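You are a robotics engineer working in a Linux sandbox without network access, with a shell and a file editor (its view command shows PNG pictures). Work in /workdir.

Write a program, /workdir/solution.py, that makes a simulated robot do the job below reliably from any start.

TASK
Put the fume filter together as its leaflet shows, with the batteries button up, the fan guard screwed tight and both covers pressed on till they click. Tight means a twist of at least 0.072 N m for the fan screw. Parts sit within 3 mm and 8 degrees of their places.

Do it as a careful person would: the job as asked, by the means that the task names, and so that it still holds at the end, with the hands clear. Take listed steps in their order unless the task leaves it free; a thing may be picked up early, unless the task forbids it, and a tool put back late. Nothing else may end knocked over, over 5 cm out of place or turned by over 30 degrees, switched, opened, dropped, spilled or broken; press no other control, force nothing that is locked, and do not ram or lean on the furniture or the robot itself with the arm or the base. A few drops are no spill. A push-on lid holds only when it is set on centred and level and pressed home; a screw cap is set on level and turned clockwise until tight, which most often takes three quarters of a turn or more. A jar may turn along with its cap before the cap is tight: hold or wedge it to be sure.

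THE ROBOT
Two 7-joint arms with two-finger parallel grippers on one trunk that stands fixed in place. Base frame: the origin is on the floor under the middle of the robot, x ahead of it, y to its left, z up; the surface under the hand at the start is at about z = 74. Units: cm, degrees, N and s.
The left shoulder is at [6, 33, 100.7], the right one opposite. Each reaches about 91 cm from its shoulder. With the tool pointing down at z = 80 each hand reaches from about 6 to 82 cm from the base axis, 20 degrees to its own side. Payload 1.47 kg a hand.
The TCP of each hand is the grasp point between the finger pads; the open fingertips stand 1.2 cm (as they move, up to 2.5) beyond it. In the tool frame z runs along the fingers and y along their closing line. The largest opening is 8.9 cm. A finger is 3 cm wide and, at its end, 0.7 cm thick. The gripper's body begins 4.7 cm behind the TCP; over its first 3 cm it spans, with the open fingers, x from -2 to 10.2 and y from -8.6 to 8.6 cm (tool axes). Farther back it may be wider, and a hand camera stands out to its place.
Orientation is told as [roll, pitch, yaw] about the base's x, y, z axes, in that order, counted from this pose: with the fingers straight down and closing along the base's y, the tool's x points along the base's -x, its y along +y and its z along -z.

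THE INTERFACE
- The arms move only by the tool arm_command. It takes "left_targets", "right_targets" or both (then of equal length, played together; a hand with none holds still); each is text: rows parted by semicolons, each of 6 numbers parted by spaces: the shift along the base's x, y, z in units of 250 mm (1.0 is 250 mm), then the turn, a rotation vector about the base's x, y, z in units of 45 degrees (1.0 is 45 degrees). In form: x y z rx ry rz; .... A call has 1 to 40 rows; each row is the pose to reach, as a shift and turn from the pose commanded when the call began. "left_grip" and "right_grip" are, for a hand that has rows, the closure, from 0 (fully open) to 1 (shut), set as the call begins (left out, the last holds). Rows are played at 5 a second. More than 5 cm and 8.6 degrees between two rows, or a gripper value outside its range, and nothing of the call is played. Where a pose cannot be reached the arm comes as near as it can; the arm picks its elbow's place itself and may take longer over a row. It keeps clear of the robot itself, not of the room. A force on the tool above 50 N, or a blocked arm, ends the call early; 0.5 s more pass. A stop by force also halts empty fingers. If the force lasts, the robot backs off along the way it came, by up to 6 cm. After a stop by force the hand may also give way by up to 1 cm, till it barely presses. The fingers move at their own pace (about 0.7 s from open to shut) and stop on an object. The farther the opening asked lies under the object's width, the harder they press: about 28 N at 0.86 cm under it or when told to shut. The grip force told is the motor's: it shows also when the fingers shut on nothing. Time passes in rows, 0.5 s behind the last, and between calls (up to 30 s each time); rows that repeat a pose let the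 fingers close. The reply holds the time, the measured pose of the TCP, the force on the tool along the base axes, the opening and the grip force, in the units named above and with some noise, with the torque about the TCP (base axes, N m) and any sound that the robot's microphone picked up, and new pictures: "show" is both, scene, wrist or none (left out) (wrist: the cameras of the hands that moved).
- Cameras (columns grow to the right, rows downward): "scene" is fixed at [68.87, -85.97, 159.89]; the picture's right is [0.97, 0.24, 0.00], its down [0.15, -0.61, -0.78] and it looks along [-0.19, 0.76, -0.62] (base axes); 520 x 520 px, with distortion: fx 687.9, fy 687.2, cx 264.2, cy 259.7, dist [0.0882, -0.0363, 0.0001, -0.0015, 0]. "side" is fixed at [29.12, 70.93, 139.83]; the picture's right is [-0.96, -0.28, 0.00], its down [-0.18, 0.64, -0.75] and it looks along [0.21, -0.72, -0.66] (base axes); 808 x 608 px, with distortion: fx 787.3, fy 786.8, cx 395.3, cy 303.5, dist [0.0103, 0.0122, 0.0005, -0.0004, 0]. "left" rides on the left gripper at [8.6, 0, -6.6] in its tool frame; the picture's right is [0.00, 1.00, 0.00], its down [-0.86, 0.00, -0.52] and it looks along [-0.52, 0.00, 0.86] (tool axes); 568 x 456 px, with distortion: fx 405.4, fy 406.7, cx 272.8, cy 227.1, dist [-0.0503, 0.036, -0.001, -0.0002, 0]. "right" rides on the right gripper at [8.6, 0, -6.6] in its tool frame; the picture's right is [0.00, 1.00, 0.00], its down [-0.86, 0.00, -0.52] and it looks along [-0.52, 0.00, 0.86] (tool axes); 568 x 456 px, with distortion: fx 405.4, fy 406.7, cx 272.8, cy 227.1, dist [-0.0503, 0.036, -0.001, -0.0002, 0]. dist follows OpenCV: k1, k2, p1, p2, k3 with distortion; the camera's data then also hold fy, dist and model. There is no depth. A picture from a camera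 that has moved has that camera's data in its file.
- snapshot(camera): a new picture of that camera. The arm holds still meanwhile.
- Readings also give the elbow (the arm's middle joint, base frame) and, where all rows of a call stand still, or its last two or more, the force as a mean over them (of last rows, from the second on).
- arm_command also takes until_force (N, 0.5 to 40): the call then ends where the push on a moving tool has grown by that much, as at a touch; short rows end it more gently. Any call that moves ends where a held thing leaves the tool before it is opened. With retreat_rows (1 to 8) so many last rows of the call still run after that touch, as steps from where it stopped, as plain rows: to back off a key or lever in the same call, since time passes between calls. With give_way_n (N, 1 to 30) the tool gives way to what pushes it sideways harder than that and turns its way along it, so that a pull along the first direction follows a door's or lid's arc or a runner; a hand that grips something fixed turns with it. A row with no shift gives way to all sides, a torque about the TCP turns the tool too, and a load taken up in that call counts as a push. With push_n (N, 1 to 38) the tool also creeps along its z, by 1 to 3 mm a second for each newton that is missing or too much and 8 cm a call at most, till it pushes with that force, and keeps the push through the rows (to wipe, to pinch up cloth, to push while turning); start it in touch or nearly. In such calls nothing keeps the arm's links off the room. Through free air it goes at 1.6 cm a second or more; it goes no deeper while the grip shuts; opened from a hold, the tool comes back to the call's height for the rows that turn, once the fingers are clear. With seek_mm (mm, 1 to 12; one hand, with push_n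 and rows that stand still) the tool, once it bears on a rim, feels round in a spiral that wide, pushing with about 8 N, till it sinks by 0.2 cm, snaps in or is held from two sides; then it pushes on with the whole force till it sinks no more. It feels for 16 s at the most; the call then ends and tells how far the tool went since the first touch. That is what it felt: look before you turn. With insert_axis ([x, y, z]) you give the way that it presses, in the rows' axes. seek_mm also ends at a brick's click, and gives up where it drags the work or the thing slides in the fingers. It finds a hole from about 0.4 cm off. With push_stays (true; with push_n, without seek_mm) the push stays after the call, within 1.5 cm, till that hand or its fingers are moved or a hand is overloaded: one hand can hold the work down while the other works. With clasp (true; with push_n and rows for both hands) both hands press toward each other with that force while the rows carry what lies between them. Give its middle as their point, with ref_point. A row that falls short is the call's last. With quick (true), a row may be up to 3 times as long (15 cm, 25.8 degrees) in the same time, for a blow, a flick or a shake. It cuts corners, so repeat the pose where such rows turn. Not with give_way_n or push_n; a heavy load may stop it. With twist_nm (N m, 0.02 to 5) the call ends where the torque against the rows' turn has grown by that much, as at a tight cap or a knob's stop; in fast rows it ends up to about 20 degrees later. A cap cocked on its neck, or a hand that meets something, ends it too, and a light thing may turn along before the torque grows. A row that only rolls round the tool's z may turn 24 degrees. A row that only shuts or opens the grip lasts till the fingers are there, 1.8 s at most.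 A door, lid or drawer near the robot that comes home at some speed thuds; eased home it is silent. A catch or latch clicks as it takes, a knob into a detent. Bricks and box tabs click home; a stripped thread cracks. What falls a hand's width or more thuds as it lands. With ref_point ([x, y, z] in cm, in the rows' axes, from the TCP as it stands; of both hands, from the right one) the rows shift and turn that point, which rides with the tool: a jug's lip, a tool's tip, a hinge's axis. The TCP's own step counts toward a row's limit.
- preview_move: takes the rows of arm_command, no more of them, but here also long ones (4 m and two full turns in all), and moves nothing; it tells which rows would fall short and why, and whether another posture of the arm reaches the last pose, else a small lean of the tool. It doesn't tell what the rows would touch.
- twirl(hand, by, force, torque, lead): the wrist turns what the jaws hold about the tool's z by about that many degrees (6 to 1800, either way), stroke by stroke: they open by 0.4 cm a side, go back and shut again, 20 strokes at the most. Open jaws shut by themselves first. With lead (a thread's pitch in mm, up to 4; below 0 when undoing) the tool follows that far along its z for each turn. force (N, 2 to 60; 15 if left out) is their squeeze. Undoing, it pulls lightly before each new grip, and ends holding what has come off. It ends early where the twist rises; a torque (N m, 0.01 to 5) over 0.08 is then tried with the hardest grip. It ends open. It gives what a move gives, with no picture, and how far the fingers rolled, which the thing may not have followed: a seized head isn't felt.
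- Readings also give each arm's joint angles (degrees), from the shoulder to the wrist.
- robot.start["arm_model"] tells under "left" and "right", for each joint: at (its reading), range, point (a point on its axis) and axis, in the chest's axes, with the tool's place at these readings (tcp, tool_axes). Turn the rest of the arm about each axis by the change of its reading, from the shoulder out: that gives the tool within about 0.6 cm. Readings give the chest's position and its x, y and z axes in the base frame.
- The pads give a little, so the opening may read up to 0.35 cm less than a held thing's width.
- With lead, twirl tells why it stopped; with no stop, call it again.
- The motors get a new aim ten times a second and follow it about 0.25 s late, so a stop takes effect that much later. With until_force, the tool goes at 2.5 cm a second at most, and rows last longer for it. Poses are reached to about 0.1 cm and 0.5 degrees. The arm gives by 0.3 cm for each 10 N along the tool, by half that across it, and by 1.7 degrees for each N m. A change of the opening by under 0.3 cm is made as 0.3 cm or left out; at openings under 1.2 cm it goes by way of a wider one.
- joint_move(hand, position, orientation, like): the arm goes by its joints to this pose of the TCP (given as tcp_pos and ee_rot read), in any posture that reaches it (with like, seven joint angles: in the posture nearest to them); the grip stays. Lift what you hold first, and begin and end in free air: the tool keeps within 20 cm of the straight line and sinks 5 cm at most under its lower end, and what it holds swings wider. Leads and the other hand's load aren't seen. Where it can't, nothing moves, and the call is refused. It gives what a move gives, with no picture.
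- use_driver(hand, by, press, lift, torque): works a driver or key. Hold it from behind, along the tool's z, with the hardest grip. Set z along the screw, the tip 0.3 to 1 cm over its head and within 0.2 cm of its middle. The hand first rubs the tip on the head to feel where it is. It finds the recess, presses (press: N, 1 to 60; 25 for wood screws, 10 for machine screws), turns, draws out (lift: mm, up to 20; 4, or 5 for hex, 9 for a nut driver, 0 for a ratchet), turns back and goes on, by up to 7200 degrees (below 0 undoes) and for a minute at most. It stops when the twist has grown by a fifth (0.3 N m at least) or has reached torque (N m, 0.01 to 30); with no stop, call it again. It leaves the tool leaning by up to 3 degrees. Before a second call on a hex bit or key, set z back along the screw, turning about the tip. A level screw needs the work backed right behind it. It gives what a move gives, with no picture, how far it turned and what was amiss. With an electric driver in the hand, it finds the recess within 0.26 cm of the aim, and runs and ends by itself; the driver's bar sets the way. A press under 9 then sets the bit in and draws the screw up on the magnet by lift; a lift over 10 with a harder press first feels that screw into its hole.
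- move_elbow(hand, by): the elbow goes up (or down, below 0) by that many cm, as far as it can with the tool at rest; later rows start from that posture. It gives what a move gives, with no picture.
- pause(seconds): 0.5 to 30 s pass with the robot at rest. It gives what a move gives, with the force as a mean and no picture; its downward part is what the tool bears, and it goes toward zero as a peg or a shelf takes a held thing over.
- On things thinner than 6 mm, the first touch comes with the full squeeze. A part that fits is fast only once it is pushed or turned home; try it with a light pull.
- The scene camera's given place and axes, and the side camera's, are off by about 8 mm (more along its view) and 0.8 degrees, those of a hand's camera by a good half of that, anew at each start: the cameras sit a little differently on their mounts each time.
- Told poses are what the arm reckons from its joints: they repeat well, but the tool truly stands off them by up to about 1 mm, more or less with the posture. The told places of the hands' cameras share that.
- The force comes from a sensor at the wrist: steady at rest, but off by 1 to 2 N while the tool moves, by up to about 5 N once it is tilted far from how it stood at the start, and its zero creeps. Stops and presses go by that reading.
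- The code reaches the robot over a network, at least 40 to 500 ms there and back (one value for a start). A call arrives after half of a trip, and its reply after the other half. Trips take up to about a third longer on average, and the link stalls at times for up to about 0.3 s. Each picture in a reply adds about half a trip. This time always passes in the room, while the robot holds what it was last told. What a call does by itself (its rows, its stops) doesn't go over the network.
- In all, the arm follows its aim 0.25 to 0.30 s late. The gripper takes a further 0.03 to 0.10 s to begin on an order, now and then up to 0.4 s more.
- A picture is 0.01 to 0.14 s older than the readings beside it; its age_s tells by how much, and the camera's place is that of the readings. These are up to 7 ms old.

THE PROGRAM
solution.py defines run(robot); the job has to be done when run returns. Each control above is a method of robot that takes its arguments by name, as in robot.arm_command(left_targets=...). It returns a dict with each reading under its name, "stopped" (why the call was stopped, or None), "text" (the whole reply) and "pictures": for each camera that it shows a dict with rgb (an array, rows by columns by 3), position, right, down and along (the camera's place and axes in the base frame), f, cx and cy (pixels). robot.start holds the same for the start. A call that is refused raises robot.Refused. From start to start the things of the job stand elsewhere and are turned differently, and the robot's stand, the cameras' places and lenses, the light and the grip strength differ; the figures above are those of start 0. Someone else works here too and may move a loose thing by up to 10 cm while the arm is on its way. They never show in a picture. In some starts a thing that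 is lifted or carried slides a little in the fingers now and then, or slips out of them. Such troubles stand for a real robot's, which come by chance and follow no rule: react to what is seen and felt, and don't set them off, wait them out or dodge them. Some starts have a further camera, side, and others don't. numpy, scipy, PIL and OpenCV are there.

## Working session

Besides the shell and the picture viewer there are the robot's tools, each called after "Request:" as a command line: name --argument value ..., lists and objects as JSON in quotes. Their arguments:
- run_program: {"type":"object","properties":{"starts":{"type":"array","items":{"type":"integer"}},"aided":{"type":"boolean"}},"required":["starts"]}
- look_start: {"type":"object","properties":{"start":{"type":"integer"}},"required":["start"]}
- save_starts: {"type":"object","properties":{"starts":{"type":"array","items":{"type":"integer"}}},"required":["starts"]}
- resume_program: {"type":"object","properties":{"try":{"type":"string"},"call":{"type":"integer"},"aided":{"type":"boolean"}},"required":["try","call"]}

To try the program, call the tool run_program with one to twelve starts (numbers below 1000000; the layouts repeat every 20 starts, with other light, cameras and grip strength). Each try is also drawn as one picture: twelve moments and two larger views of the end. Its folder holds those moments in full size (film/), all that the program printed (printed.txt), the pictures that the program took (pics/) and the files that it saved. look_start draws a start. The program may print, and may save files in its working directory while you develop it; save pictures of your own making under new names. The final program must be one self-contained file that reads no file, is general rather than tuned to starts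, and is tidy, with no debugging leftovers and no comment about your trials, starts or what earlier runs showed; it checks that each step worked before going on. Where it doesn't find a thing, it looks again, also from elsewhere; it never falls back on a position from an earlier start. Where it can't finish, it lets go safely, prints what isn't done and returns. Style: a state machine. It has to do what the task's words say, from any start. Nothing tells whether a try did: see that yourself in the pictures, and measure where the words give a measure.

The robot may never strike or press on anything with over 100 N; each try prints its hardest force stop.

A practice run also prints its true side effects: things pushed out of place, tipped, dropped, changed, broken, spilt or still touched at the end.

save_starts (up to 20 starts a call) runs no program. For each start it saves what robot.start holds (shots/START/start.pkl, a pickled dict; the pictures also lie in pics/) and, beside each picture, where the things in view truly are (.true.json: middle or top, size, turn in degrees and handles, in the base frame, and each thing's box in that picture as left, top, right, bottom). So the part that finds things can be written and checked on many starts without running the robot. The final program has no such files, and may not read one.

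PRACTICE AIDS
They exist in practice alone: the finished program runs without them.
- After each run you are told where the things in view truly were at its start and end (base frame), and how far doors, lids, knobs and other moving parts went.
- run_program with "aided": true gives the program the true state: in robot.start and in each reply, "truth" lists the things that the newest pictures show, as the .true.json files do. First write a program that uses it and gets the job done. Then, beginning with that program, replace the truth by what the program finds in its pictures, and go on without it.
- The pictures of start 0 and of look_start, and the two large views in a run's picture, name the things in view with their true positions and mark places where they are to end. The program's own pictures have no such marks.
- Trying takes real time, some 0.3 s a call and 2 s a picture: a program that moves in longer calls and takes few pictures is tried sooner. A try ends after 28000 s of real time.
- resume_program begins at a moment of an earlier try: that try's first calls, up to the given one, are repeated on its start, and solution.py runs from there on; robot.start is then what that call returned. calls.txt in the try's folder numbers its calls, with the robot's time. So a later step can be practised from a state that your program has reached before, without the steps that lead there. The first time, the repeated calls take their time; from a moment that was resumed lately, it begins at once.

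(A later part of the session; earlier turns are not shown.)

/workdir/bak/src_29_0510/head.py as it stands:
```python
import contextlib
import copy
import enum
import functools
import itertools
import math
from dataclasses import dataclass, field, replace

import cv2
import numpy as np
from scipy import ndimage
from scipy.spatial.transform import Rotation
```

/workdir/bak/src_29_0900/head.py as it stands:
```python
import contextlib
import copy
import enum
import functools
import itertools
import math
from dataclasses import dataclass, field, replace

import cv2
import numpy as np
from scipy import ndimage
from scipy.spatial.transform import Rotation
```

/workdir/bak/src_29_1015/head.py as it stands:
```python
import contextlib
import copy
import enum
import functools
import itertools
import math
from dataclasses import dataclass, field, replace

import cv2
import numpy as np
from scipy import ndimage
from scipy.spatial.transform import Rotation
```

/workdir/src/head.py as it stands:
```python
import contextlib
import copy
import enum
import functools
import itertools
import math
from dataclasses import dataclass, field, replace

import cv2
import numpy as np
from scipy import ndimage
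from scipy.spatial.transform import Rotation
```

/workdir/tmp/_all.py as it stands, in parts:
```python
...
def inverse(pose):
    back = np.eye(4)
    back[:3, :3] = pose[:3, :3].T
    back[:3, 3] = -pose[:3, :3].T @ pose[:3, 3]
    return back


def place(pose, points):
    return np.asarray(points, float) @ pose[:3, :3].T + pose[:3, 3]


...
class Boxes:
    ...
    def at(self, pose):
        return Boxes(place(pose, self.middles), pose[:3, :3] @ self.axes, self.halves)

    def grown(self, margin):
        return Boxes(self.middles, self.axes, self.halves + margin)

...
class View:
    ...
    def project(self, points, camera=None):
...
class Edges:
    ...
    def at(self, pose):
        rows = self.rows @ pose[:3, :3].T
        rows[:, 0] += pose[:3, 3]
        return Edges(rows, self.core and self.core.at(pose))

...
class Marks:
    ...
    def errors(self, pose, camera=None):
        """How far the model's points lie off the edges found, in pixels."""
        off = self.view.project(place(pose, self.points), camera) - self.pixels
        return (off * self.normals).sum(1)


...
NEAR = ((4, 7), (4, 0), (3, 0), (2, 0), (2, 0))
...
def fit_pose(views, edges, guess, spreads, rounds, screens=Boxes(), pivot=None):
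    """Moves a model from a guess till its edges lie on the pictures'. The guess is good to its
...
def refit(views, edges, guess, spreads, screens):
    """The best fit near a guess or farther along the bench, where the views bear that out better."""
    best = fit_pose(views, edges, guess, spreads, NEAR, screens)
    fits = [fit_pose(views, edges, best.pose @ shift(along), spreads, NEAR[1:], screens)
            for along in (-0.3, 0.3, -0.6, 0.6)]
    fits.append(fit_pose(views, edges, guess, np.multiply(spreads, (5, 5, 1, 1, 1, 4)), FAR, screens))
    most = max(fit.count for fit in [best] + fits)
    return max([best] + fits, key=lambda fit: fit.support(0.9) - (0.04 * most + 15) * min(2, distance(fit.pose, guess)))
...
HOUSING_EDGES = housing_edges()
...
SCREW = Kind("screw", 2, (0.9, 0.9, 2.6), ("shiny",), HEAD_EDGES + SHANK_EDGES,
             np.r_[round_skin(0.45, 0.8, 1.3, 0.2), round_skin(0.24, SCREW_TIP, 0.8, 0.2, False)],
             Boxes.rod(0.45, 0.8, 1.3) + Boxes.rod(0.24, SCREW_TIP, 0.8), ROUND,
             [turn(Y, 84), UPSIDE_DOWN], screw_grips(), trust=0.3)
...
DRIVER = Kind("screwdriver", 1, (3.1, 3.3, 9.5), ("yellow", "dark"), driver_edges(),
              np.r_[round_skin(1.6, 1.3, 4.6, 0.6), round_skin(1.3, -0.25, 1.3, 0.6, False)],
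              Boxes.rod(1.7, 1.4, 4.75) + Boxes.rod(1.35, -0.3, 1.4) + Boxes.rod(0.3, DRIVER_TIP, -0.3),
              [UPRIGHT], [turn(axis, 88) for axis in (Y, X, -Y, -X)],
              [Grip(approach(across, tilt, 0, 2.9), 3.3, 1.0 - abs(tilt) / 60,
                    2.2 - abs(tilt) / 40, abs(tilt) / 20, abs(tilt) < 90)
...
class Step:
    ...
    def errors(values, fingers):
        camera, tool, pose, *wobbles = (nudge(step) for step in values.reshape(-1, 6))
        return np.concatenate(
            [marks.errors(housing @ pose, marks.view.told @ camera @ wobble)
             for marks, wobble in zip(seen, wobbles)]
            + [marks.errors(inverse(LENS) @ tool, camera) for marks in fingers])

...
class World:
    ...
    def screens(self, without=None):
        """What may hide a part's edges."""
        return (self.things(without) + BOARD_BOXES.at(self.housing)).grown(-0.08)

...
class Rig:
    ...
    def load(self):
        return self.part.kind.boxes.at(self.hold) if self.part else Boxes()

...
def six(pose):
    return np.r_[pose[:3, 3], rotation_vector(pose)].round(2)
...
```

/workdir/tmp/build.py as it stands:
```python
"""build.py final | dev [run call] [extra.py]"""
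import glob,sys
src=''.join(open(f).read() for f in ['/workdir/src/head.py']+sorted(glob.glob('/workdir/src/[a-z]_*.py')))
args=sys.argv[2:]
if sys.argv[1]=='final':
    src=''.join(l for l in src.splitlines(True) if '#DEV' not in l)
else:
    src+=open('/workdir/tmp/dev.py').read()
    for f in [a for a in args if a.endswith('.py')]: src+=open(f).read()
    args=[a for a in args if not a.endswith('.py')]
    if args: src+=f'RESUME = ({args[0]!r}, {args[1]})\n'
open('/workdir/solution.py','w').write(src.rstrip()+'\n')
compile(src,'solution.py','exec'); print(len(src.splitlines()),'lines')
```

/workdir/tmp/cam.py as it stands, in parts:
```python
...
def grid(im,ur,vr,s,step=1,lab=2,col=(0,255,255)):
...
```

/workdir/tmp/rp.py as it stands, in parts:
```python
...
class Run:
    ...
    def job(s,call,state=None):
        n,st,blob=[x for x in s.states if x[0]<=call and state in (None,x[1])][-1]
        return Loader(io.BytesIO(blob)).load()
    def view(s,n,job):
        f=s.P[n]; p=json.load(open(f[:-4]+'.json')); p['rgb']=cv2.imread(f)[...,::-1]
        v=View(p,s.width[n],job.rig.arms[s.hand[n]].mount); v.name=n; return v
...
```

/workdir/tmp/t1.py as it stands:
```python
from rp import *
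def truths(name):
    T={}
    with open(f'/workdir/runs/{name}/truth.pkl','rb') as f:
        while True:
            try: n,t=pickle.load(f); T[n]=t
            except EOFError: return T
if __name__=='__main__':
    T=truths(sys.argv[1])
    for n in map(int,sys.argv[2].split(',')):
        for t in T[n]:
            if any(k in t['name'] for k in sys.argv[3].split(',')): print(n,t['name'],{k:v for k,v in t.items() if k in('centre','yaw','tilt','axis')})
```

View /workdir/tmp/m.png

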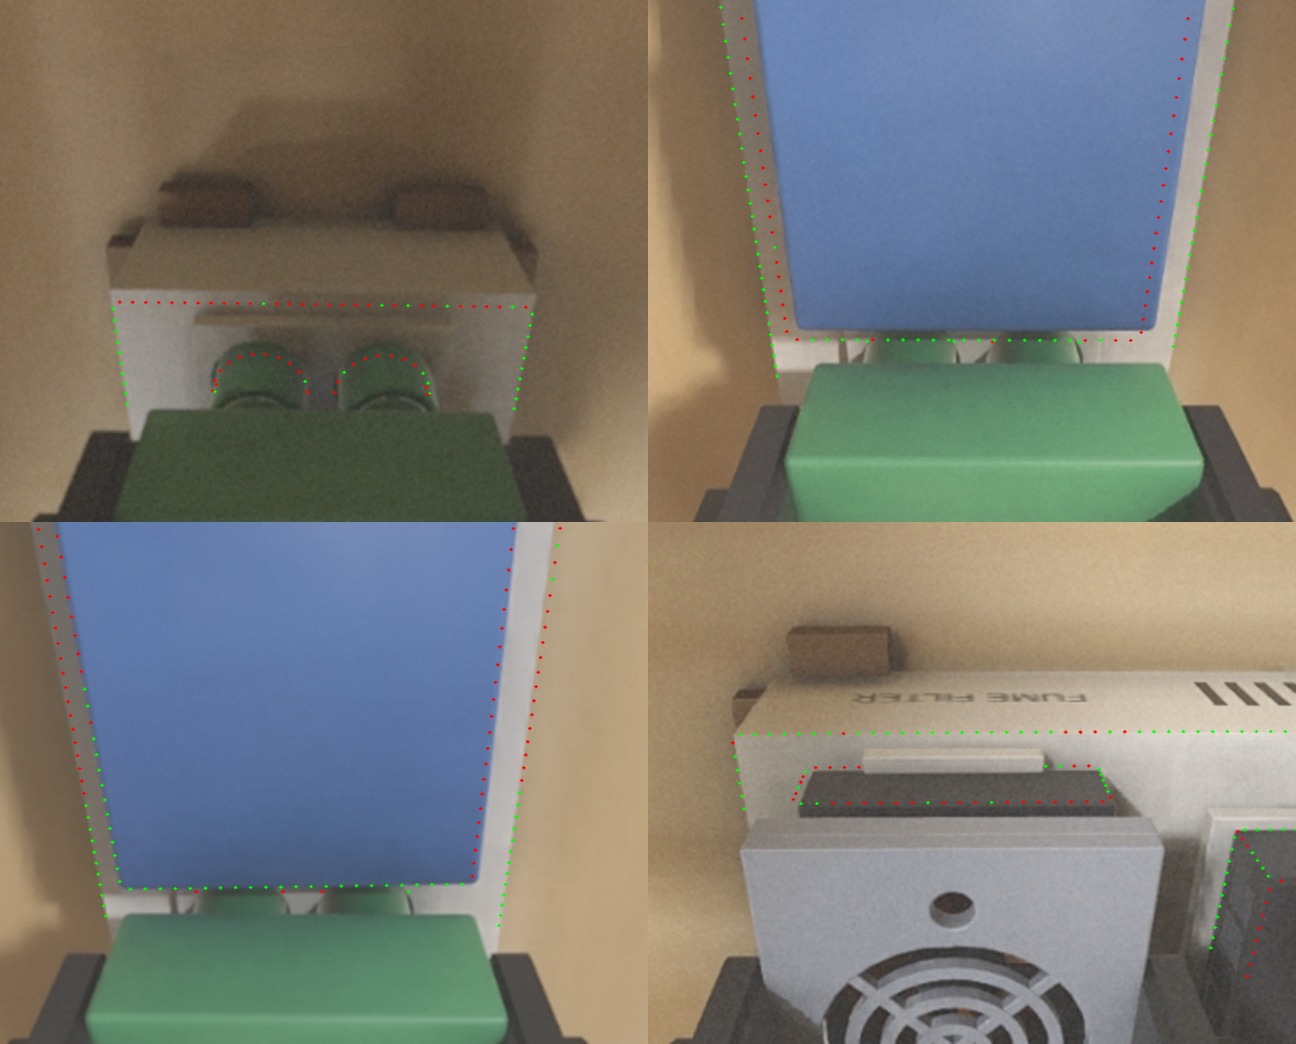

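```bash
cd /workdir/tmp; sed -n 500,522p ../runs/035_start38/log.txt | cut -c1-230; cat ../src/b_robot_model.py
```

```text
  #347 t=608.9 r arm_comma n=16 {'until_force': 1.5} p=[65.08, -4.89, 83.21] r=[-0.5, -28.1, 120.4] f=[1.6, 0.1, 0.1] w=0.88 j=[7, 51, 16, 68, 16, 69, 70]  row 8 (right hand): the force on the tool changed by as much as was asked 
  #348 t=610.1 r arm_comma n=12 {'until_force': 1.5} p=[65.08, -4.9, 83.21] r=[-0.5, -28.1, 120.4] f=[1.5, -0.4, -0.1] w=0.88 j=[7, 51, 16, 68, 16, 69, 70]  row 3 (right hand): the force on the tool changed by as much as was asked
lowered [-0.   -0.06  0.63  0.13 -0.36 -0.15]
  #349 t=611.2 r arm_comma n=1 {'grip': 0.798} p=[65.1, -4.9, 83.23] r=[-0.5, -28.1, 120.9] f=[1.8, -0.6, -0.1] w=1.8 j=[7, 51, 16, 67, 16, 69, 70]  
  #350 t=612.4 r arm_comma n=3 {} p=[64.99, -4.86, 88.22] r=[-0.4, -28.1, 120.9] f=[1.3, -0.4, -1.2] w=1.8 j=[7, 48, 16, 65, 16, 75, 72]  
== CHECK @350 screw setbacks=0.5 cpu=72 wall=784
  #351 look right
housing [-0.1   0.05 -0.   -0.   -0.   -0.76] 0.74 718
guard [-0.01 -0.02 -0.01 -0.08  0.07  0.65] 0.96 377
hole 1.27
== PLAN @351 screw setbacks=0 cpu=73 wall=785
plan screw right FIT tilt 38 w 0.9 2.7 cost 2.55 [ 20.09 -16.57  -3.24  38.97  77.32 -43.39] [ 5.5 -2.7  2.3 -0.   0.  90. ]
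== TAKE @351 screw setbacks=0 cpu=73 wall=785
  #352 t=614.3 r arm_comma n=1 {'grip': 0.696} p=[65.02, -4.87, 88.23] r=[-0.5, -28.1, 120.9] f=[1.2, -0.3, -0.7] w=2.67 j=[7, 48, 16, 65, 16, 75, 72]  
  #353 t=619.7 r joint_mov n=1 {} p=[27.97, -49.99, 104.95] r=[0.1, -0.1, -60.1] f=[0.8, -0.1, 0.1] w=2.67 j=[-35, -40, -2, 138, -1, 82, -156]  
TROUBLE the arm finds no way
== RECOVER @353 screw setbacks=1 cpu=73 wall=792
  #354 t=621.2 r arm_comma n=1 {'grip': 0.0} p=[27.99, -49.98, 104.96] r=[0.1, 0.0, -60.1] f=[0.7, -0.2, -0.1] w=8.88 j=[-35, -40, -2, 138, -1, 82, -156]  
== LOCATE @354 screw setbacks=1 cpu=73 wall=794
  #355 t=623.4 r joint_mov n=1 {} p=[43.44, -17.43, 85.61] r=[-0.1, 0.1, 0.1] f=[0.6, -0.1, 0.1] w=8.88 j=[19, -2, 3, 140, 0, 43, -158]  
  #356 look right
  #357 t=626.2 r joint_mov n=1 {} p=[44.65, -16.2, 85.61] r=[-0.2, 0.0, -90.0] f=[0.8, -0.2, -0.1] w=8.88 j=[18, 0, 5, 136, 0, 43, -66]  
  #358 look right
# --------------------------------------------------------------------------- the robot's shape

HANDS = ("right", "left")
SIDE = {"right": -1.0, "left": 1.0}
OPEN = 8.89
LENS = frame((-0.5158, 0, 0.8567), (-0.8567, 0, -0.5158), (8.6, 0, -6.6))  # camera in the tool
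UPPER_ARM, FOREARM, WRIST_OFFSET, WRIST_TO_TCP = (5.25, 29.3), (-7.75, 34.25), 7.6, 24.7
JOINT_RANGE = np.array([[-170, 170], [-110, 112], [-170, 170], [32, 170],
                        [-170, 170], [14, 165], [-168, 168]])
OTHER_SHOULDER = {hand: Boxes.spanning((-2, 14, -25 * side, -41 * side, 60, 108)) for hand, side in SIDE.items()}
TRUNK = sum(OTHER_SHOULDER.values(), Boxes.spanning((-12, 14, -45, 45, 0, 75)))


def fingertip(width):
    """How far the fingertips stand beyond the TCP at an opening."""
    return math.sqrt(5.5 ** 2 - (width / 2 - 0.9) ** 2) - 3.0


@functools.lru_cache(maxsize=256)
def finger_boxes(width):
    tip, inner = fingertip(width), width / 2
    boxes = Boxes()
    for side in (-1, 1):
        boxes += Boxes.spanning(
            (-1.55, 1.55, side * inner, side * (inner + 0.72), tip - 1.2, tip),
            (-1.6, 1.6, side * inner, side * (inner + 1.35), tip - 4.4, tip - 1.2))
    return boxes


@functools.lru_cache(maxsize=256)
def hand_boxes(width):
    """The fingers' links, the gripper's body and the camera, in the tool frame."""
    tip, inner = fingertip(width), width / 2
    boxes = Boxes()
    for side in (-1, 1):
        boxes += Boxes.bar((0, side * (inner + 0.7), tip - 3.9),
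                           (0, side * (inner + 3.0), tip - 6.6), 1.0, 1.6)
    return (boxes + Boxes.bar((3, 0, -12.8), (8.5, 0, -8.8), 0.7, 0.7, Y)
            + Boxes.spanning((-2.6, 2.6, -5.4, 5.4, -7.7, -4.7), (-3.8, 3.8, -5.4, 5.4, -19, -7.7),
                             (-6.1, -3.0, -2.5, 2.5, -12.3, -7.8))
            + Boxes.spanning((-1.5, 1.5, -1.3, 1.3, -3.0, 0.0)).at(LENS))


def posture(hand, tool):
    """Joint angles with the elbow up and the arm's joints in the room; None out of reach."""
    mirror = np.diag([1.0, -SIDE[hand], 1.0, 1.0])
    tool = mirror @ tool @ mirror
    shoulder, way = np.array([6.0, -33.0, 100.7]), tool[:3, 2]
    flange = tool[:3, 3] - WRIST_TO_TCP * way - shoulder
    upper, fore = math.hypot(*UPPER_ARM), math.hypot(*FOREARM)
    forearm = unit([flange[0], flange[1], -0.3 * np.linalg.norm(flange)])
    for _ in range(12):
        wrist = flange - WRIST_OFFSET * unit(forearm - forearm @ way * way)
        span = min(np.linalg.norm(wrist), upper + fore - 1e-6)
        bend = math.acos(max(-1.0, (span ** 2 - upper ** 2 - fore ** 2) / (2 * upper * fore)))
        swing = math.atan2(wrist[1], wrist[0])
        lean = (math.atan2(math.hypot(*wrist[:2]), wrist[2])
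                - math.atan2(fore * math.sin(bend), upper + fore * math.cos(bend)))
        pitch = lean + bend - math.atan2(*FOREARM)
        out = np.array([math.cos(swing), math.sin(swing), 0.0])
        forearm = unit(0.4 * forearm + math.sin(pitch) * out + math.cos(pitch) * Z)
    swing, pitch, lift = np.degrees([swing, pitch, lean - math.atan2(*UPPER_ARM)])
    rest = (turn(Y, -pitch) @ turn(Z, -swing) @ tool @ turn(Z, 180))[:3, :3]
    angles = np.r_[swing, lift, 0.0, pitch - lift, np.degrees(
        [math.atan2(rest[1, 2], rest[0, 2]), math.acos(min(1.0, rest[2, 2])),
         math.atan2(rest[2, 1], -rest[2, 0])])]
    if (angles < JOINT_RANGE[:, 0]).any() or (angles > JOINT_RANGE[:, 1]).any():
        return None
    elbow = upper * (math.sin(lean) * out + math.cos(lean) * Z)
    return angles, place(mirror, shoulder + np.array([elbow, wrist, flange]))


def arm_boxes(joints, tool):
    """Forearm and wrist, from the elbow, the wrist's middle and the last joint."""
    elbow, wrist, flange = joints
    across = np.cross(flange - wrist, tool[:3, 2])
    return (Boxes.bar(elbow, wrist, 5.5, 5.5, across)
            + Boxes.bar(wrist - 4.5 * unit(flange - wrist), flange, 4.8, 7.0, across)
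            + Boxes.bar(flange - 4 * tool[:3, 2], flange + 7 * tool[:3, 2], 4.2, 4.2, across))


def forward(hand, angles):
    """The tool's pose and the arm's joints, as posture gives them, at these joint angles."""
    mirror = np.diag([1.0, -SIDE[hand], 1.0, 1.0])
    elbow = (shift(6, -33, 100.7) @ turn(Z, angles[0]) @ turn(Y, angles[1]) @ turn(Z, angles[2])
             @ shift(UPPER_ARM[0], 0, UPPER_ARM[1]) @ turn(Y, angles[3]))
    wrist = elbow @ shift(FOREARM[0], 0, FOREARM[1]) @ turn(Z, angles[4]) @ turn(Y, angles[5])
    flange = wrist @ shift(x=-WRIST_OFFSET)
    tool = flange @ turn(Z, angles[6] + 180) @ shift(z=WRIST_TO_TCP)
    return mirror @ tool @ mirror, place(mirror, [p[:3, 3] for p in (elbow, wrist, flange)])


def facing(hand, yaw, pitch=0.0):
    """The tool pointing down, turned inward by yaw; at a pitch of 31 its camera looks down."""
    return turn(Z, SIDE[hand] * yaw) @ turn(Y, pitch) @ DOWN


def aimed_at(attitude, point, away):
    """The tool's pose, in this attitude, whose camera sees a point from so far away."""
    camera = placed_at(attitude, (0, 0, 0)) @ LENS
    return placed_at(attitude, point - away * camera[:3, 2] - camera[:3, 3])
```

```bash
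cd /workdir; cp -r src bak/src_29_1130; python3 tmp/build.py dev
```

```text
2693 lines
```

Request:
run_program --starts '[39,41,45,54]' --aided true

```text
start 39: the program ran to its end; ended at 1541 s after 704 calls; force stops 0; side effects: none; picture: runs/045_start39/film.png
truly, at the start (base frame, cm): green battery middle [46.1, 3.5, 77.5], turned 91.0 degrees; green battery middle [69.8, 11.1, 77.5], turned -19.0 degrees; yellow dust filter middle [55.5, 29.0, 77.5], turned -90.0 degrees; carbon cartridge middle [41.3, 12.5, 77.5], turned -94.0 degrees; carbon cartridge middle [69.9, 21.6, 77.5], turned -174.0 degrees; filter fan middle [42.5, -4.9, 75.6], turned 74.0 degrees; fan guard middle [66.3, -31.3, 75.2], turned 162.0 degrees; fan screw middle [39.9, 4.8, 75.2], turned 166.0 degrees; fan screw middle [70.6, 2.3, 75.2], turned -117.0 degrees; green battery cover middle [74.3, 28.6, 75.7], turned 39.0 degrees; blue cartridge cover middle [52.1, 3.1, 76.1], turned -179.0 degrees; stubby screwdriver middle [52.0, -23.6, 79.7], turned 95.0 degrees; fume filter parts board middle [56.0, 2.5, 75.9], turned -90.0 degrees; fume filter housing middle [61.5, 2.5, 76.9], turned -90.0 degrees
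truly, at the end (base frame, cm): green battery middle [62.8, 9.9, 77.9], turned 92.0 degrees; green battery middle [60.4, 9.9, 77.9], turned 101.0 degrees; yellow dust filter middle [61.6, 6.9, 77.9], turned 90.0 degrees; carbon cartridge middle [61.6, 5.0, 77.9], turned -90.0 degrees; carbon cartridge middle [61.6, 2.8, 77.9], turned -90.0 degrees; filter fan middle [61.6, -3.0, 79.2], turned 90.0 degrees; fan guard middle [61.6, -3.0, 79.8], turned -90.0 degrees; fan screw middle [58.9, -3.0, 79.4], turned 156.0 degrees; fan screw middle [64.3, -3.0, 79.4], turned -162.0 degrees; green battery cover middle [61.6, 9.9, 79.7], turned 90.0 degrees; blue cartridge cover middle [61.6, 4.6, 79.7], turned 90.0 degrees; folded teal t-shirt middle [57.6, 54.1, 76.9], turned -89.0 degrees; folded teal t-shirt middle [59.3, 54.6, 74.9], turned -91.0 degrees; stubby screwdriver middle [52.2, -23.5, 79.7], turned 112.0 degrees
take, blue cover: the fingers met something
The fume filter is put together.

start 41: the program ran to its end; ended at 1182 s after 569 calls; force stops 0; side effects: none; picture: runs/045_start41/film.png
truly, at the start (base frame, cm): green battery middle [72.3, 7.1, 77.5], turned 41.0 degrees; green battery middle [47.2, 9.7, 77.5], turned -119.0 degrees; yellow dust filter middle [55.5, 29.0, 77.5], turned -90.0 degrees; carbon cartridge middle [39.6, 29.0, 77.5], turned -118.0 degrees; carbon cartridge middle [44.2, -6.3, 77.5], turned -141.0 degrees; filter fan middle [68.5, -13.7, 75.6], turned 99.0 degrees; fan guard middle [73.3, -26.6, 75.2], turned -17.0 degrees; fan screw middle [58.6, -14.5, 75.2], turned -97.0 degrees; fan screw middle [54.6, -1.3, 75.2], turned -73.0 degrees; green battery cover middle [69.9, 28.2, 76.1],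 turned -19.0 degrees; blue cartridge cover middle [42.3, 20.7, 76.1], turned 142.0 degrees; stubby screwdriver middle [52.0, -23.6, 79.7], turned 95.0 degrees; fume filter housing middle [61.5, 2.5, 76.9], turned -90.0 degrees; fume filter parts board middle [56.0, 2.5, 75.9], turned -90.0 degrees; folded teal t-shirt middle [57.6, 54.1, 76.9], turned -89.0 degrees; folded teal t-shirt middle [59.3, 54.6, 74.9], turned -91.0 degrees
truly, at the end (base frame, cm): green battery middle [60.4, 9.9, 77.9], turned 56.0 degrees; green battery middle [62.8, 10.0, 77.9], turned -121.0 degrees; carbon cartridge middle [61.6, 5.1, 77.9], turned -90.0 degrees; carbon cartridge middle [61.6, 2.9, 77.9], turned -90.0 degrees; filter fan middle [61.5, -2.9, 79.2], turned 91.0 degrees; fan guard middle [61.5, -2.9, 79.8], turned -88.0 degrees; fan screw middle [64.3, -2.9, 79.4], turned -29.0 degrees; fan screw middle [58.9, -2.9, 79.4], turned 97.0 degrees; green battery cover middle [61.6, 10.0, 79.7], turned -90.0 degrees; blue cartridge cover middle [61.6, 4.7, 79.7], turned 90.0 degrees; folded teal t-shirt middle [57.6, 54.1, 76.9], turned -89.0 degrees; folded teal t-shirt middle [59.3, 54.6, 74.9], turned -91.0 degrees; stubby screwdriver middle [52.0, -23.8, 79.7], turned 94.0 degrees
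take, fan guard: the part is not where it was
The fume filter is put together.

start 45: the program ran to its end; ended at 1390 s after 564 calls; force stops 0; side effects: none; picture: runs/045_start45/film.png
truly, at the start (base frame, cm): green battery middle [36.1, 10.5, 74.9], turned -90.0 degrees; green battery middle [42.7, 28.6, 77.5], turned 99.0 degrees; yellow dust filter middle [55.5, 29.0, 77.5], turned -90.0 degrees; carbon cartridge middle [52.6, 20.6, 77.5], turned 71.0 degrees; carbon cartridge middle [69.3, 17.6, 77.5], turned 94.0 degrees; filter fan middle [67.6, -14.6, 75.6], turned -168.0 degrees; fan guard middle [64.6, -29.6, 75.3], turned -114.0 degrees; fan screw middle [54.8, 6.5, 75.2], turned -121.0 degrees; fan screw middle [46.6, 6.3, 75.2], turned -126.0 degrees; green battery cover middle [66.9, 27.7, 76.1], turned -94.0 degrees; blue cartridge cover middle [40.8, 20.3, 76.1], turned -174.0 degrees; stubby screwdriver middle [52.0, -23.6, 79.7], turned 95.0 degrees; fume filter parts board middle [56.0, 2.5, 75.9], turned -90.0 degrees; fume filter housing middle [61.5, 2.5, 76.9], turned -90.0 degrees
truly, at the end (base frame, cm): green battery middle [60.1, 9.8, 77.9], turned -37.0 degrees; green battery middle [62.6, 9.8, 77.9], turned 101.0 degrees; yellow dust filter middle [61.4, 6.8, 77.9], turned -90.0 degrees; carbon cartridge middle [61.4, 2.7, 77.9], turned 90.0 degrees; carbon cartridge middle [61.4, 4.9, 77.9], turned 90.0 degrees; filter fan middle [61.4, -3.1, 79.2], turned -89.0 degrees; fan guard middle [61.4, -3.1, 79.8], turned -89.0 degrees; fan screw middle [58.7, -3.1, 79.4], turned 5.0 degrees; fan screw middle [64.1, -3.1, 79.4], turned 66.0 degrees; green battery cover middle [61.4, 9.8, 79.7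], turned -90.0 degrees; blue cartridge cover middle [61.4, 4.5, 79.7], turned 90.0 degrees; folded teal t-shirt middle [57.6, 54.1, 76.9], turned -89.0 degrees; stubby screwdriver middle [51.6, -23.9, 79.7], turned 93.0 degrees; folded teal t-shirt middle [59.3, 54.6, 74.9], turned -91.0 degrees
The fume filter is put together.

start 54: the program ran to its end; ended at 1620 s after 781 calls; force stops 0; side effects: none; picture: runs/045_start54/film.png
truly, at the start (base frame, cm): green battery middle [74.7, 3.9, 76.4], turned -135.0 degrees; green battery middle [70.2, -3.4, 77.5], turned 26.0 degrees; yellow dust filter middle [55.5, 34.0, 77.5], turned -90.0 degrees; carbon cartridge middle [48.9, 19.0, 77.5], turned -180.0 degrees; carbon cartridge middle [54.2, 1.4, 77.5], turned 29.0 degrees; filter fan middle [42.7, -2.8, 75.6], turned -51.0 degrees; fan guard middle [68.2, -21.4, 75.3], turned 23.0 degrees; fan screw middle [48.9, -12.3, 75.2], turned -116.0 degrees; fan screw middle [60.8, -3.9, 75.2], turned 7.0 degrees; green battery cover middle [73.5, 32.9, 75.9], turned -75.0 degrees; blue cartridge cover middle [40.1, 29.0, 76.1], turned 103.0 degrees; stubby screwdriver middle [52.0, -18.6, 79.7], turned 95.0 degrees; fume filter parts board middle [56.0, 7.5, 75.9], turned -90.0 degrees; fume filter housing middle [61.5, 7.5, 76.9], turned -90.0 degrees; folded teal t-shirt middle [57.6, 59.1, 76.9], turned -89.0 degrees; folded teal t-shirt middle [59.3, 59.6, 74.9], turned -91.0 degrees
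truly, at the end (base frame, cm): green battery middle [60.4, 15.0, 77.9], turned -112.0 degrees; green battery middle [62.8, 15.0, 77.9], turned 29.0 degrees; yellow dust filter middle [61.6, 12.0, 77.9], turned -90.0 degrees; carbon cartridge middle [61.6, 10.1, 77.9], turned 90.0 degrees; carbon cartridge middle [61.6, 7.9, 77.9], turned 90.0 degrees; filter fan middle [61.6, 2.1, 79.2], turned -89.0 degrees; fan guard middle [61.5, 2.1, 79.8], turned 91.0 degrees; fan screw middle [64.3, 2.1, 79.4], turned 108.0 degrees; fan screw middle [58.9, 2.1, 79.4], turned 74.0 degrees; green battery cover middle [61.6, 15.0, 79.7], turned -90.0 degrees; blue cartridge cover middle [61.6, 9.7, 79.7], turned 90.0 degrees; folded teal t-shirt middle [57.6, 59.1, 76.9], turned -89.0 degrees; folded teal t-shirt middle [59.3, 59.6, 74.9], turned -91.0 degrees
take, screw: the part is not where it was
The fume filter is put together.
```

```bash
cd /workdir/tmp; for s in 39 41 45 54; do echo "--- $s"; grep -E "^(TROUBLE|plan|peck|sought|slid|twirl|driver hold|.*tip )" ../runs/045_start$s/log.txt | grep -v "^  #" | sed -E 's/np.float64//g; s/ +/ /g' | awk '/^plan/{printf "%s %s %s %s %s; ", $2,$3,$4,$5,$6; next} {print ""; print substr($0,1,150)}' | grep -v '^$'; done
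```

```text
--- 39
battery left FIT tilt 0; 
sought [-0.12 0.02 -0.04 -0.82 -1.63 0.57] (left hand): it sank and bears again, or is held from two sides; the commanded pose is now the measured one
battery left FIT tilt 0; 
sought [-0.11 0. -0.16 -1.13 -0.84 -0.01] (left hand): it sank and bears again, or is held from two sides; the commanded pose is now the measured one
yellow filter left FIT tilt; 
sought [-0.11 -0.18 0.01 -0.02 0.14 -0.25] (left hand): it sank and bears again, or is held from two sides; the commanded pose is now the measured one
carbon cartridge left FIT tilt; 
slid? 0.86 0.86
sought [-0.01 -0. -0.03 0.65 0.04 0.18] (left hand): it sank and bears again, or is held from two sides; the commanded pose is now the measured one
carbon cartridge left FIT tilt; 
slid? 0.87 0.85
sought [-0.07 -0.18 -0.01 0.27 0.12 -0.11] (left hand): it sank and bears again, or is held from two sides; the commanded pose is now the measured one
fan left FIT tilt 0; 
slid? 0.79 0.78
sought [-0.03 -0.14 -0.06 0.44 0.27 -0.1 ] n row 1 (left hand): it sank and bears again, or is held from two sides; the commanded pose is now the meas
fan guard right SET_DOWN tilt; fan guard right FIT tilt; 
slid? 0.85 0.84
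sought [ 0.21 0.28 -0.01 -0.13 0.28 -0.46] n row 1 (right hand): it sank and bears again, or is held from two sides; the commanded pose is now the mea
screw left SET_DOWN tilt 84; screw left FIT rack tilt; 
peck [-0.18 0.03 0.93 -0.17 -0.04 0.28]
screw right FIT tilt 0; 
peck [-0.14 0.24 2.01 -0.01 -0.16 0.06]
twirl '\nfingers rolled: 1170.0\nstrokes: 7' | screw [40.0, 4.7, 75.2] y173 t82; screw [64.3, -3.0, 79.5] y128 t0; using [61.6, 2.5, 76.9] y-90 t0
screw left FIT rack tilt; 
peck [-0.13 0.02 0.99 0.2 0.38 0.26]
screw right FIT tilt 0; 
twirl 's rolled: 1170.0\nstrokes: 7' | screw [58.9, -3.1, 79.4] y79 t0; screw [64.3, -3.0, 79.5] y128 t0; using [61.6, 2.4, 76.9] y-90 t0
screwdriver right DRIVE tilt 0; 
driver hold [-0.1 -0. 3.3 0.09 0.07 -0.07]
opped: the twist has grown tip [5.49 2.65 1.96]
driver hold [-0.11 -0.01 3.29 0.15 -0.03 0.08]
opped: the twist has grown tip [ 5.43 -2.63 1.97]
peck [ 0.03 -0.08 3.29 -0.07 0.09 -0.13]
peck [-0.06 0.11 3.21 -0.02 -0.3 0.07]
blue cover left FIT tilt; 
TROUBLE the fingers met something
blue cover right FIT tilt; 
slid? 0.76 0.74
green cover left SET_DOWN tilt; 
slid? 0.84 0.84
green cover right FIT tilt; 
slid? 0.7 0.7
sought [ 0.17 0.13 -0.02 -0.03 -0.05 0.11] ped in row 1 (right hand): it sank and bears again, or is held from two sides; the commanded pose is now th
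--- 41
battery left FIT tilt 0; 
sought [-0.17 0.01 -0.11 -1.03 0.32 -0.42] (left hand): it sank and bears again, or is held from two sides; the commanded pose is now the measured one
battery left FIT tilt 0; 
sought [-0.21 -0.07 -0.18 -0.04 0.72 -0.01] (left hand): it sank and bears again, or is held from two sides; the commanded pose is now the measured on
yellow filter left FIT tilt; carbon cartridge left FIT tilt; 
slid? 0.86 0.88
carbon cartridge left FIT tilt; 
slid? 0.78 0.79
sought [-0.03 0.09 -0.02 0.51 0.05 0.25] (left hand): it sank and bears again, or is held from two sides; the commanded pose is now the measured one
fan right FIT tilt 0; 
slid? 0.81 0.8
fan guard right SET_DOWN tilt; 
TROUBLE the part is not where it was
fan guard right SET_DOWN tilt; 
slid? 0.77 0.77
fan guard right FIT tilt; 
slid? 0.84 0.83
sought [-0.19 -0.15 0.04 0.35 -1.06 1.56] 
screw right FIT rack tilt; screw left FIT tilt 0; 
twirl 's rolled: 980.0\nstrokes: 6' | screw [64.2, -3.0, 79.5] y85 t0; screw [54.6, -1.3, 75.2] y-73 t83; using [61.5, 2.5, 76.9] y-90 t0
screw left SET_DOWN tilt 84; screw right FIT rack tilt; 
peck [0.04 0.1 0.89 0.37 0.16 0.28]
screw left FIT tilt 0; 
twirl 's rolled: 1160.0\nstrokes: 7' | screw [64.1, -3.1, 79.5] y85 t0; screw [58.7, -3.1, 79.5] y42 t0; using [61.4, 2.4, 76.9] y-90 t0
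screwdriver right DRIVE tilt 0; 
driver hold [ 0.03 0.05 3.18 -0.32 -1.02 -178.5 ]
opped: the twist has grown tip [5.39 2.86 2.06]
driver hold [ 0.01 0.04 3.2 -0.34 -1.01 -179.85]
stopped: the twist has grown tip [ 5.48 -2.53 2.03]
blue cover right FIT tilt; 
slid? 0.69 0.71
green cover left FIT tilt; 
sought [-0.07 0.15 -0.1 0.61 -0.12 -0.06] ped in row 1 (left hand): it sank and bears again, or is held from two sides; the commanded pose is now the 
--- 45
battery left FIT tilt 0; 
sought [ 0.14 0.06 -0.07 0.8 0.01 -0.28] (left hand): it sank and bears again, or is held from two sides; the commanded pose is now the measured one
battery right SET_DOWN tilt 35; battery right FIT tilt 0; yellow filter left FIT tilt; 
sought [-0.05 0.12 0.06 -0.72 -1.4 -0.06] (left hand): it sank and bears again, or is held from two sides; the commanded pose is now the measured one
carbon cartridge left FIT tilt; 
slid? 0.85 0.84
carbon cartridge left FIT tilt; 
slid? 0.79 0.83
sought [0.14 0.23 0.07 0.3 0.09 0.08] (left hand): it sank and bears again, or is held from two sides; the commanded pose is now the measured one
fan right FIT tilt 0; 
slid? 0.84 0.83
sought [ 0.01 0.01 -0.15 0.03 -0.46 0.58] 
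fan guard right FIT tilt; 
sought [-0.13 -0.11 0. -0.05 -0.39 -0.01] (right hand): it sank and bears again, or is held from two sides; the commanded pose is now the measured one
screw right FIT rack tilt; screw left FIT tilt 0; 
twirl 's rolled: 1160.0\nstrokes: 7' | screw [54.8, 6.6, 75.2] y-121 t83; screw [64.1, -3.0, 79.5] y-7 t0; using [61.5, 2.5, 76.9] y-90 t0
screw right SET_DOWN tilt 84; screw right FIT rack tilt; screw left FIT tilt 0; 
twirl 's rolled: 995.0\nstrokes: 8' | screw [58.7, -3.0, 79.5] y96 t0; screw [64.1, -3.0, 79.5] y-7 t0; using [61.4, 2.5, 76.9] y-90 t0
screwdriver right DRIVE tilt 0; 
driver hold [ -0.1 -0.03 3.21 0.15 0.88 -179.6 ]
stopped: the twist has grown tip [5.56 2.8 2.06]
driver hold [ -0.13 -0.04 3.25 -0.13 1.1 -179.65]
opped: the twist has grown tip [ 5.5 -2.74 1.99]
blue cover right FIT tilt; 
slid? 0.67 0.67
sought [-0.07 -0.49 0.09 1.21 -0.63 -0.14] opped in row 1 (right hand): it sank and bears again, or is held from two sides; the commanded pose is now 
green cover left FIT tilt; 
sought [-0.54 -0.01 0.33 -0.21 -0.54 -0.49] 
sought [ 0. -0.35 0.07 0.79 -1.45 0.49] (left hand): it sank and bears again, or is held from two sides; the commanded pose is now the measured one
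--- 54
battery right SET_DOWN tilt 0; 
slid? 0.86 0.88
battery left FIT tilt 0; battery left SET_DOWN tilt 60; battery left SET_DOWN tilt 45; battery left FIT tilt 0; yellow filter left FIT tilt; carbon cartridge right FIT tilt; 
slid? 0.84 0.83
carbon cartridge left FIT tilt; fan right FIT tilt 0; 
slid? 0.85 0.85
fan guard right FIT tilt; 
slid? 0.87 0.86
sought [ 0.23 0.17 0.01 0.35 0.66 -0.56] 
screw right FIT rack tilt; screw left FIT tilt 0; 
peck [-0.13 -0.19 2.05 0.04 -0.24 -0.35]
peck [ 0.09 0.11 2. 0.16 0.38 -0.36]
peck [ 0.1 -0.13 2.12 -0.3 0.18 -0.35]
peck [-0.1 0.11 1.98 0.04 -0.24 0.15]
twirl 's rolled: 1160.0\nstrokes: 7' | screw [64.2, 2.1, 79.5] y40 t0; screw [60.8, -3.9, 75.2] y7 t83; using [61.5, 7.6, 76.9] y-90 t0
screw right SET_DOWN tilt 84; 
TROUBLE the part is not where it was
screw left SET_DOWN tilt 84; screw left FIT rack tilt; screw right FIT tilt 0; 
twirl 's rolled: 1170.0\nstrokes: 7' | screw [64.2, 2.0, 79.5] y40 t0; screw [58.8, 2.0, 79.4] y1 t0; using [61.5, 7.5, 76.9] y-90 t0
screwdriver left DRIVE tilt 0; 
driver hold [ -0.07 0.09 3.04 1.98 -1.15 -174.54]
stopped: the twist has grown tip [5.57 2.73 1.93]
driver hold [ -0.03 0.04 2.99 2.39 -1.32 -177.32]
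stopped: the twist has grown tip [ 5.51 -2.71 1.99]
blue cover right FIT tilt; 
slid? 0.77 0.77
green cover left SET_DOWN tilt; green cover left FIT tilt; 
```

View /workdir/runs/045_start54/film.png

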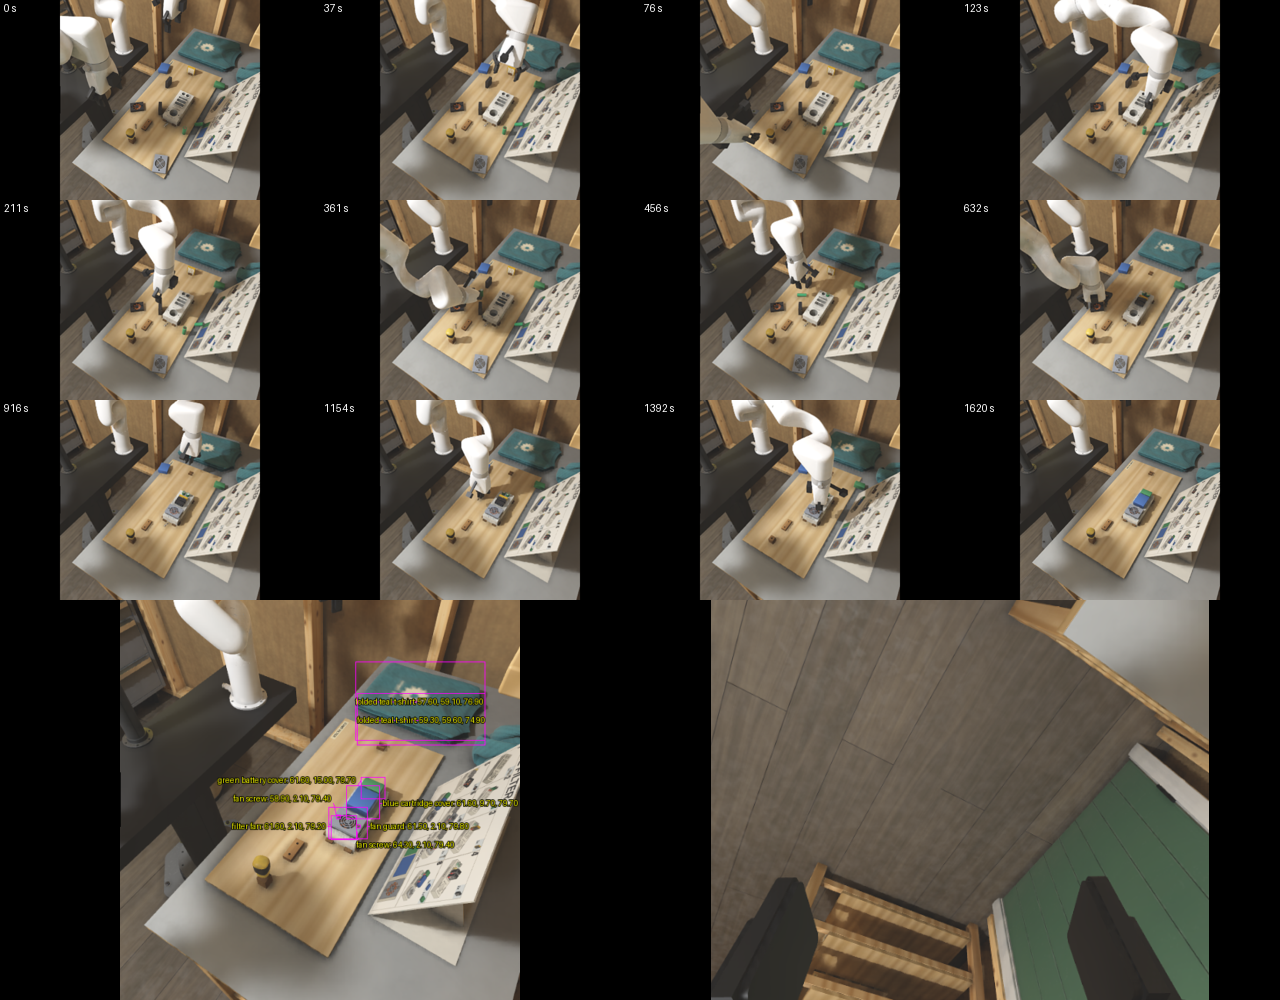

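```bash
cd /workdir/tmp; grep -h "use_drive" ../runs/045_start*/log.txt | sed -E 's/p=.*j=\[[^]]*\]//' | cut -c1-220; grep -n "== .*cover" ../runs/045_start45/log.txt | head -20; ./lg 045_start45 500 564 n | cut -c1-130; OMP_NUM_THREADS=1 timeout 200 python3 h_e.py 045_start45 045_start39
```

```text
  #550 t=1219.1 r use_drive n=1 {'by': 3600, 'press': 10, 'lift': 4, 'torque': 0.11}  has grown {'turned': 257.0}
  #560 t=1264.0 r use_drive n=1 {'by': 3600, 'press': 10, 'lift': 4, 'torque': 0.11}  has grown {'turned': 276.0}
  #496 t=1028.7 r use_drive n=1 {'by': 3600, 'press': 10, 'lift': 4, 'torque': 0.11}  has grown {'turned': 276.0}
  #506 t=1077.8 r use_drive n=1 {'by': 3600, 'press': 10, 'lift': 4, 'torque': 0.11}  has grown {'turned': 246.0}
  #463 t=1117.8 r use_drive n=1 {'by': 3600, 'press': 10, 'lift': 4, 'torque': 0.11}  has grown {'turned': 99.0}
  #473 t=1191.0 r use_drive n=1 {'by': 3600, 'press': 10, 'lift': 4, 'torque': 0.11}  has grown {'turned': 237.0}
  #669 t=1391.9 l use_drive n=1 {'by': 3600, 'press': 10, 'lift': 4, 'torque': 0.11}  has grown {'turned': 226.0}
  #679 t=1454.9 l use_drive n=1 {'by': 3600, 'press': 10, 'lift': 4, 'torque': 0.11}  has grown {'turned': 97.0}
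770:== PLAN @489 blue cover setbacks=0 cpu=64 wall=2071
772:== TAKE @489 blue cover setbacks=0 cpu=64 wall=2071
784:== FIT @497 blue cover setbacks=0 cpu=65 wall=2086
807:== PLAN @513 green cover setbacks=0 cpu=66 wall=2178
809:== TAKE @513 green cover setbacks=0 cpu=66 wall=2178
823:== FIT @523 green cover setbacks=0 cpu=67 wall=2201
866:== PRESS @554 green cover setbacks=0 cpu=67 wall=2377
slid? 0.67 0.67
hold blue cover [ 0.06 -0. 1.46] [ 0.11 -0.06 -0.05] [ 0.06 -0. 0.01] 0.63 232
housing [-0.29 -0.02 0. -0. 0. 0.22] 0.51 211
aimed [ 0.01 0.05 2.29 0.11 -0.33 -0.04]
lowered [ 0.05 0.07 0.36 0.11 -0.33 -0.04]
sought [-0.07 -0.49 0.09 1.21 -0.63 -0.14] opped in row 1: it sank and bears again or is held from two sides; the commanded pose i
== PLAN @513 green cover setbacks=0 cpu=66 wall=2178
plan green cover left FIT tilt 0 w 5.4 7.2 cost 1.14 [-25.19 5.41 -2.44 -0.04 0.11 176.06] [ -7.4 0. 1.2 -0. 0. 180. ]
== TAKE @513 green cover setbacks=0 cpu=66 wall=2178
sight [-0.03 -0.36 0. 0. -0. 0.06] 0.82
sight [-0.01 0.04 -0.01 -0. -0. -0.15] 0.74
at take [-0.04 0.02 0.04 0.08 0.28 -0.05]
== FIT @523 green cover setbacks=0 cpu=67 wall=2201
hold green cover [-0.15 0.01 1.63] [-0.18 -0.92 0.18] [-0.18 0.01 0.05] 0.78 210
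housing [-0.07 -0.01 -0. 0. -0. -0.26] 0.83 153
aimed [ 0.03 -0.03 2.14 -0.01 0.36 -0.11]
lowered [ 0.02 -0.04 0.33 -0.11 0.16 -0. ]
sought [-0.54 -0.01 0.33 -0.21 -0.54 -0.49]
lowered [-0.56 -0.01 0.33 -0.31 -0.54 -0.49]
hold green cover [-0.19 0.01 1.64] [-0.09 -0.28 0.03] [-0.05 -0. 0.01] 0.82 210
housing [-0.04 -0.16 0. -0. 0. 0.21] 0.84 147
aimed [-0.02 -0.01 2.07 -0.22 -0.05 -0.24]
lowered [ 0.05 -0.03 0.32 -0.02 -0.45 0.27]
sought [ 0. -0.35 0.07 0.79 -1.45 0.49] : it sank and bears again or is held from two sides; the commanded pose is now the measure
== PRESS @554 green cover setbacks=0 cpu=67 wall=2377
== PLAN @563 setbacks=0 cpu=68 wall=2415
== FINISH @563 setbacks=0 cpu=68 wall=2415
END cpu=68
start45 282 fan gua sight was [-0.03  1.48] fit [0.06 1.53] true [0.26 1.52] tilt 0 0
start45 527 green c sight was [0.03 1.58] fit [-0.15  1.63] true [0.07 1.59] tilt 0 1
start45 542 green c sight was [0.03 1.58] fit [-0.19  1.64] true [0.02 1.58] tilt 1 0
```

```bash
cd /workdir/tmp; cat > g_j.py <<'E'
from t1 import *
TT=[]
for spec in sys.argv[1:]:
    name,n=spec.split(':'); n=int(n)
    r=Run(name); job=r.job(n-1); w=job.world; T=truths(name)
    v=r.view(n,job); load=job.rig.load.at(v.tool).grown(0.1)
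    edges=sum((p.kind.edges.at(inverse(w.housing)@p.pose) for p in w.parts if p.fitted and p.kind not in (SCREW,DRIVER) and p is not job.part),HOUSING_EDGES)
    sc=w.screens(job.part)+load; sp=(0.15,0.15,1e-3,1e-3,1e-3,0.25)
    print(w.housing[:3,3],[t['centre'] for t in T[n] if 'housing' in t['name']])
    for f in (fit_pose([v],edges,w.housing,sp,NEAR,sc),refit([v],edges,w.housing,sp,sc)):
        m=f.marks[0]; print(six(inverse(w.housing)@f.pose),f.share,f.count)
        im=cv2.resize(bgr(v)[40:330,100:460],None,fx=1.8,fy=1.8,interpolation=cv2.INTER_CUBIC); im=(255*(im/255.)**.75).astype(np.uint8)
        for q,e,wt in zip((v.project(place(f.pose,m.points))-(100,40)+.5)*1.8-.5,m.errors(f.pose),m.weights): cv2.circle(im,tuple((q*16).astype(int)),16,(0,255,0) if abs(e)<0.9 and wt>0.3 else (0,0,255),-1,16,4)
        TT.append(im)
ov.grid(TT)
E
OMP_NUM_THREADS=1 timeout 200 python3 g_j.py 045_start45:501; grep -E "^(housing|== )" ../runs/045_start45/log.txt | tail -32 | cut -c1-70
```

```text
[61.474  2.648 78.537] [[61.4, 2.5, 76.9]]
[-0.06 -0.03  0.   -0.    0.    0.17] 0.5853882 177
[-0.06 -0.03  0.   -0.    0.    0.17] 0.5853882 177
== SET_DOWN @366 screw setbacks=0 cpu=51 wall=1237
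== PLAN @387 screw setbacks=0.5 cpu=54 wall=1295
== TAKE @387 screw setbacks=0.5 cpu=54 wall=1295
== FIT @401 screw setbacks=0.5 cpu=55 wall=1331
== CHECK @413 screw setbacks=0.5 cpu=55 wall=1364
housing [ 0.02 -0.04  0.    0.   -0.   -0.21] 1.0 13
== PLAN @414 screw setbacks=1.0 cpu=55 wall=1365
== TAKE @414 screw setbacks=1.0 cpu=56 wall=1366
== FIT @425 screw setbacks=1.0 cpu=56 wall=1392
housing [-0.08 -0.02  0.   -0.    0.    0.25] 0.59 308
== CHECK @444 screw setbacks=1.0 cpu=57 wall=1681
housing [ 0.07 -0.04  0.    0.   -0.   -0.44] 0.82 602
== PLAN @445 screwdriver setbacks=0 cpu=58 wall=1683
== TAKE @445 screwdriver setbacks=0 cpu=58 wall=1683
== DRIVE @455 screwdriver setbacks=0 cpu=58 wall=1708
housing [ 0.   -0.    0.    0.   -0.   -0.43] 0.7 539
housing [ 0.02  0.05 -0.   -0.    0.    0.04] 0.69 540
== FIT @475 screwdriver setbacks=0 cpu=62 wall=2033
== CHECK @488 screwdriver setbacks=0 cpu=64 wall=2070
housing [0. 0. 0. 0. 0. 0.] 0.0 0
== PLAN @489 blue cover setbacks=0 cpu=64 wall=2071
== TAKE @489 blue cover setbacks=0 cpu=64 wall=2071
== FIT @497 blue cover setbacks=0 cpu=65 wall=2086
housing [-0.29 -0.02  0.   -0.    0.    0.22] 0.51 211
== PLAN @513 green cover setbacks=0 cpu=66 wall=2178
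== TAKE @513 green cover setbacks=0 cpu=66 wall=2178
== FIT @523 green cover setbacks=0 cpu=67 wall=2201
housing [-0.07 -0.01 -0.    0.   -0.   -0.26] 0.83 153
housing [-0.04 -0.16  0.   -0.    0.    0.21] 0.84 147
== PRESS @554 green cover setbacks=0 cpu=67 wall=2377
== PLAN @563  setbacks=0 cpu=68 wall=2415
== FINISH @563  setbacks=0 cpu=68 wall=2415
```

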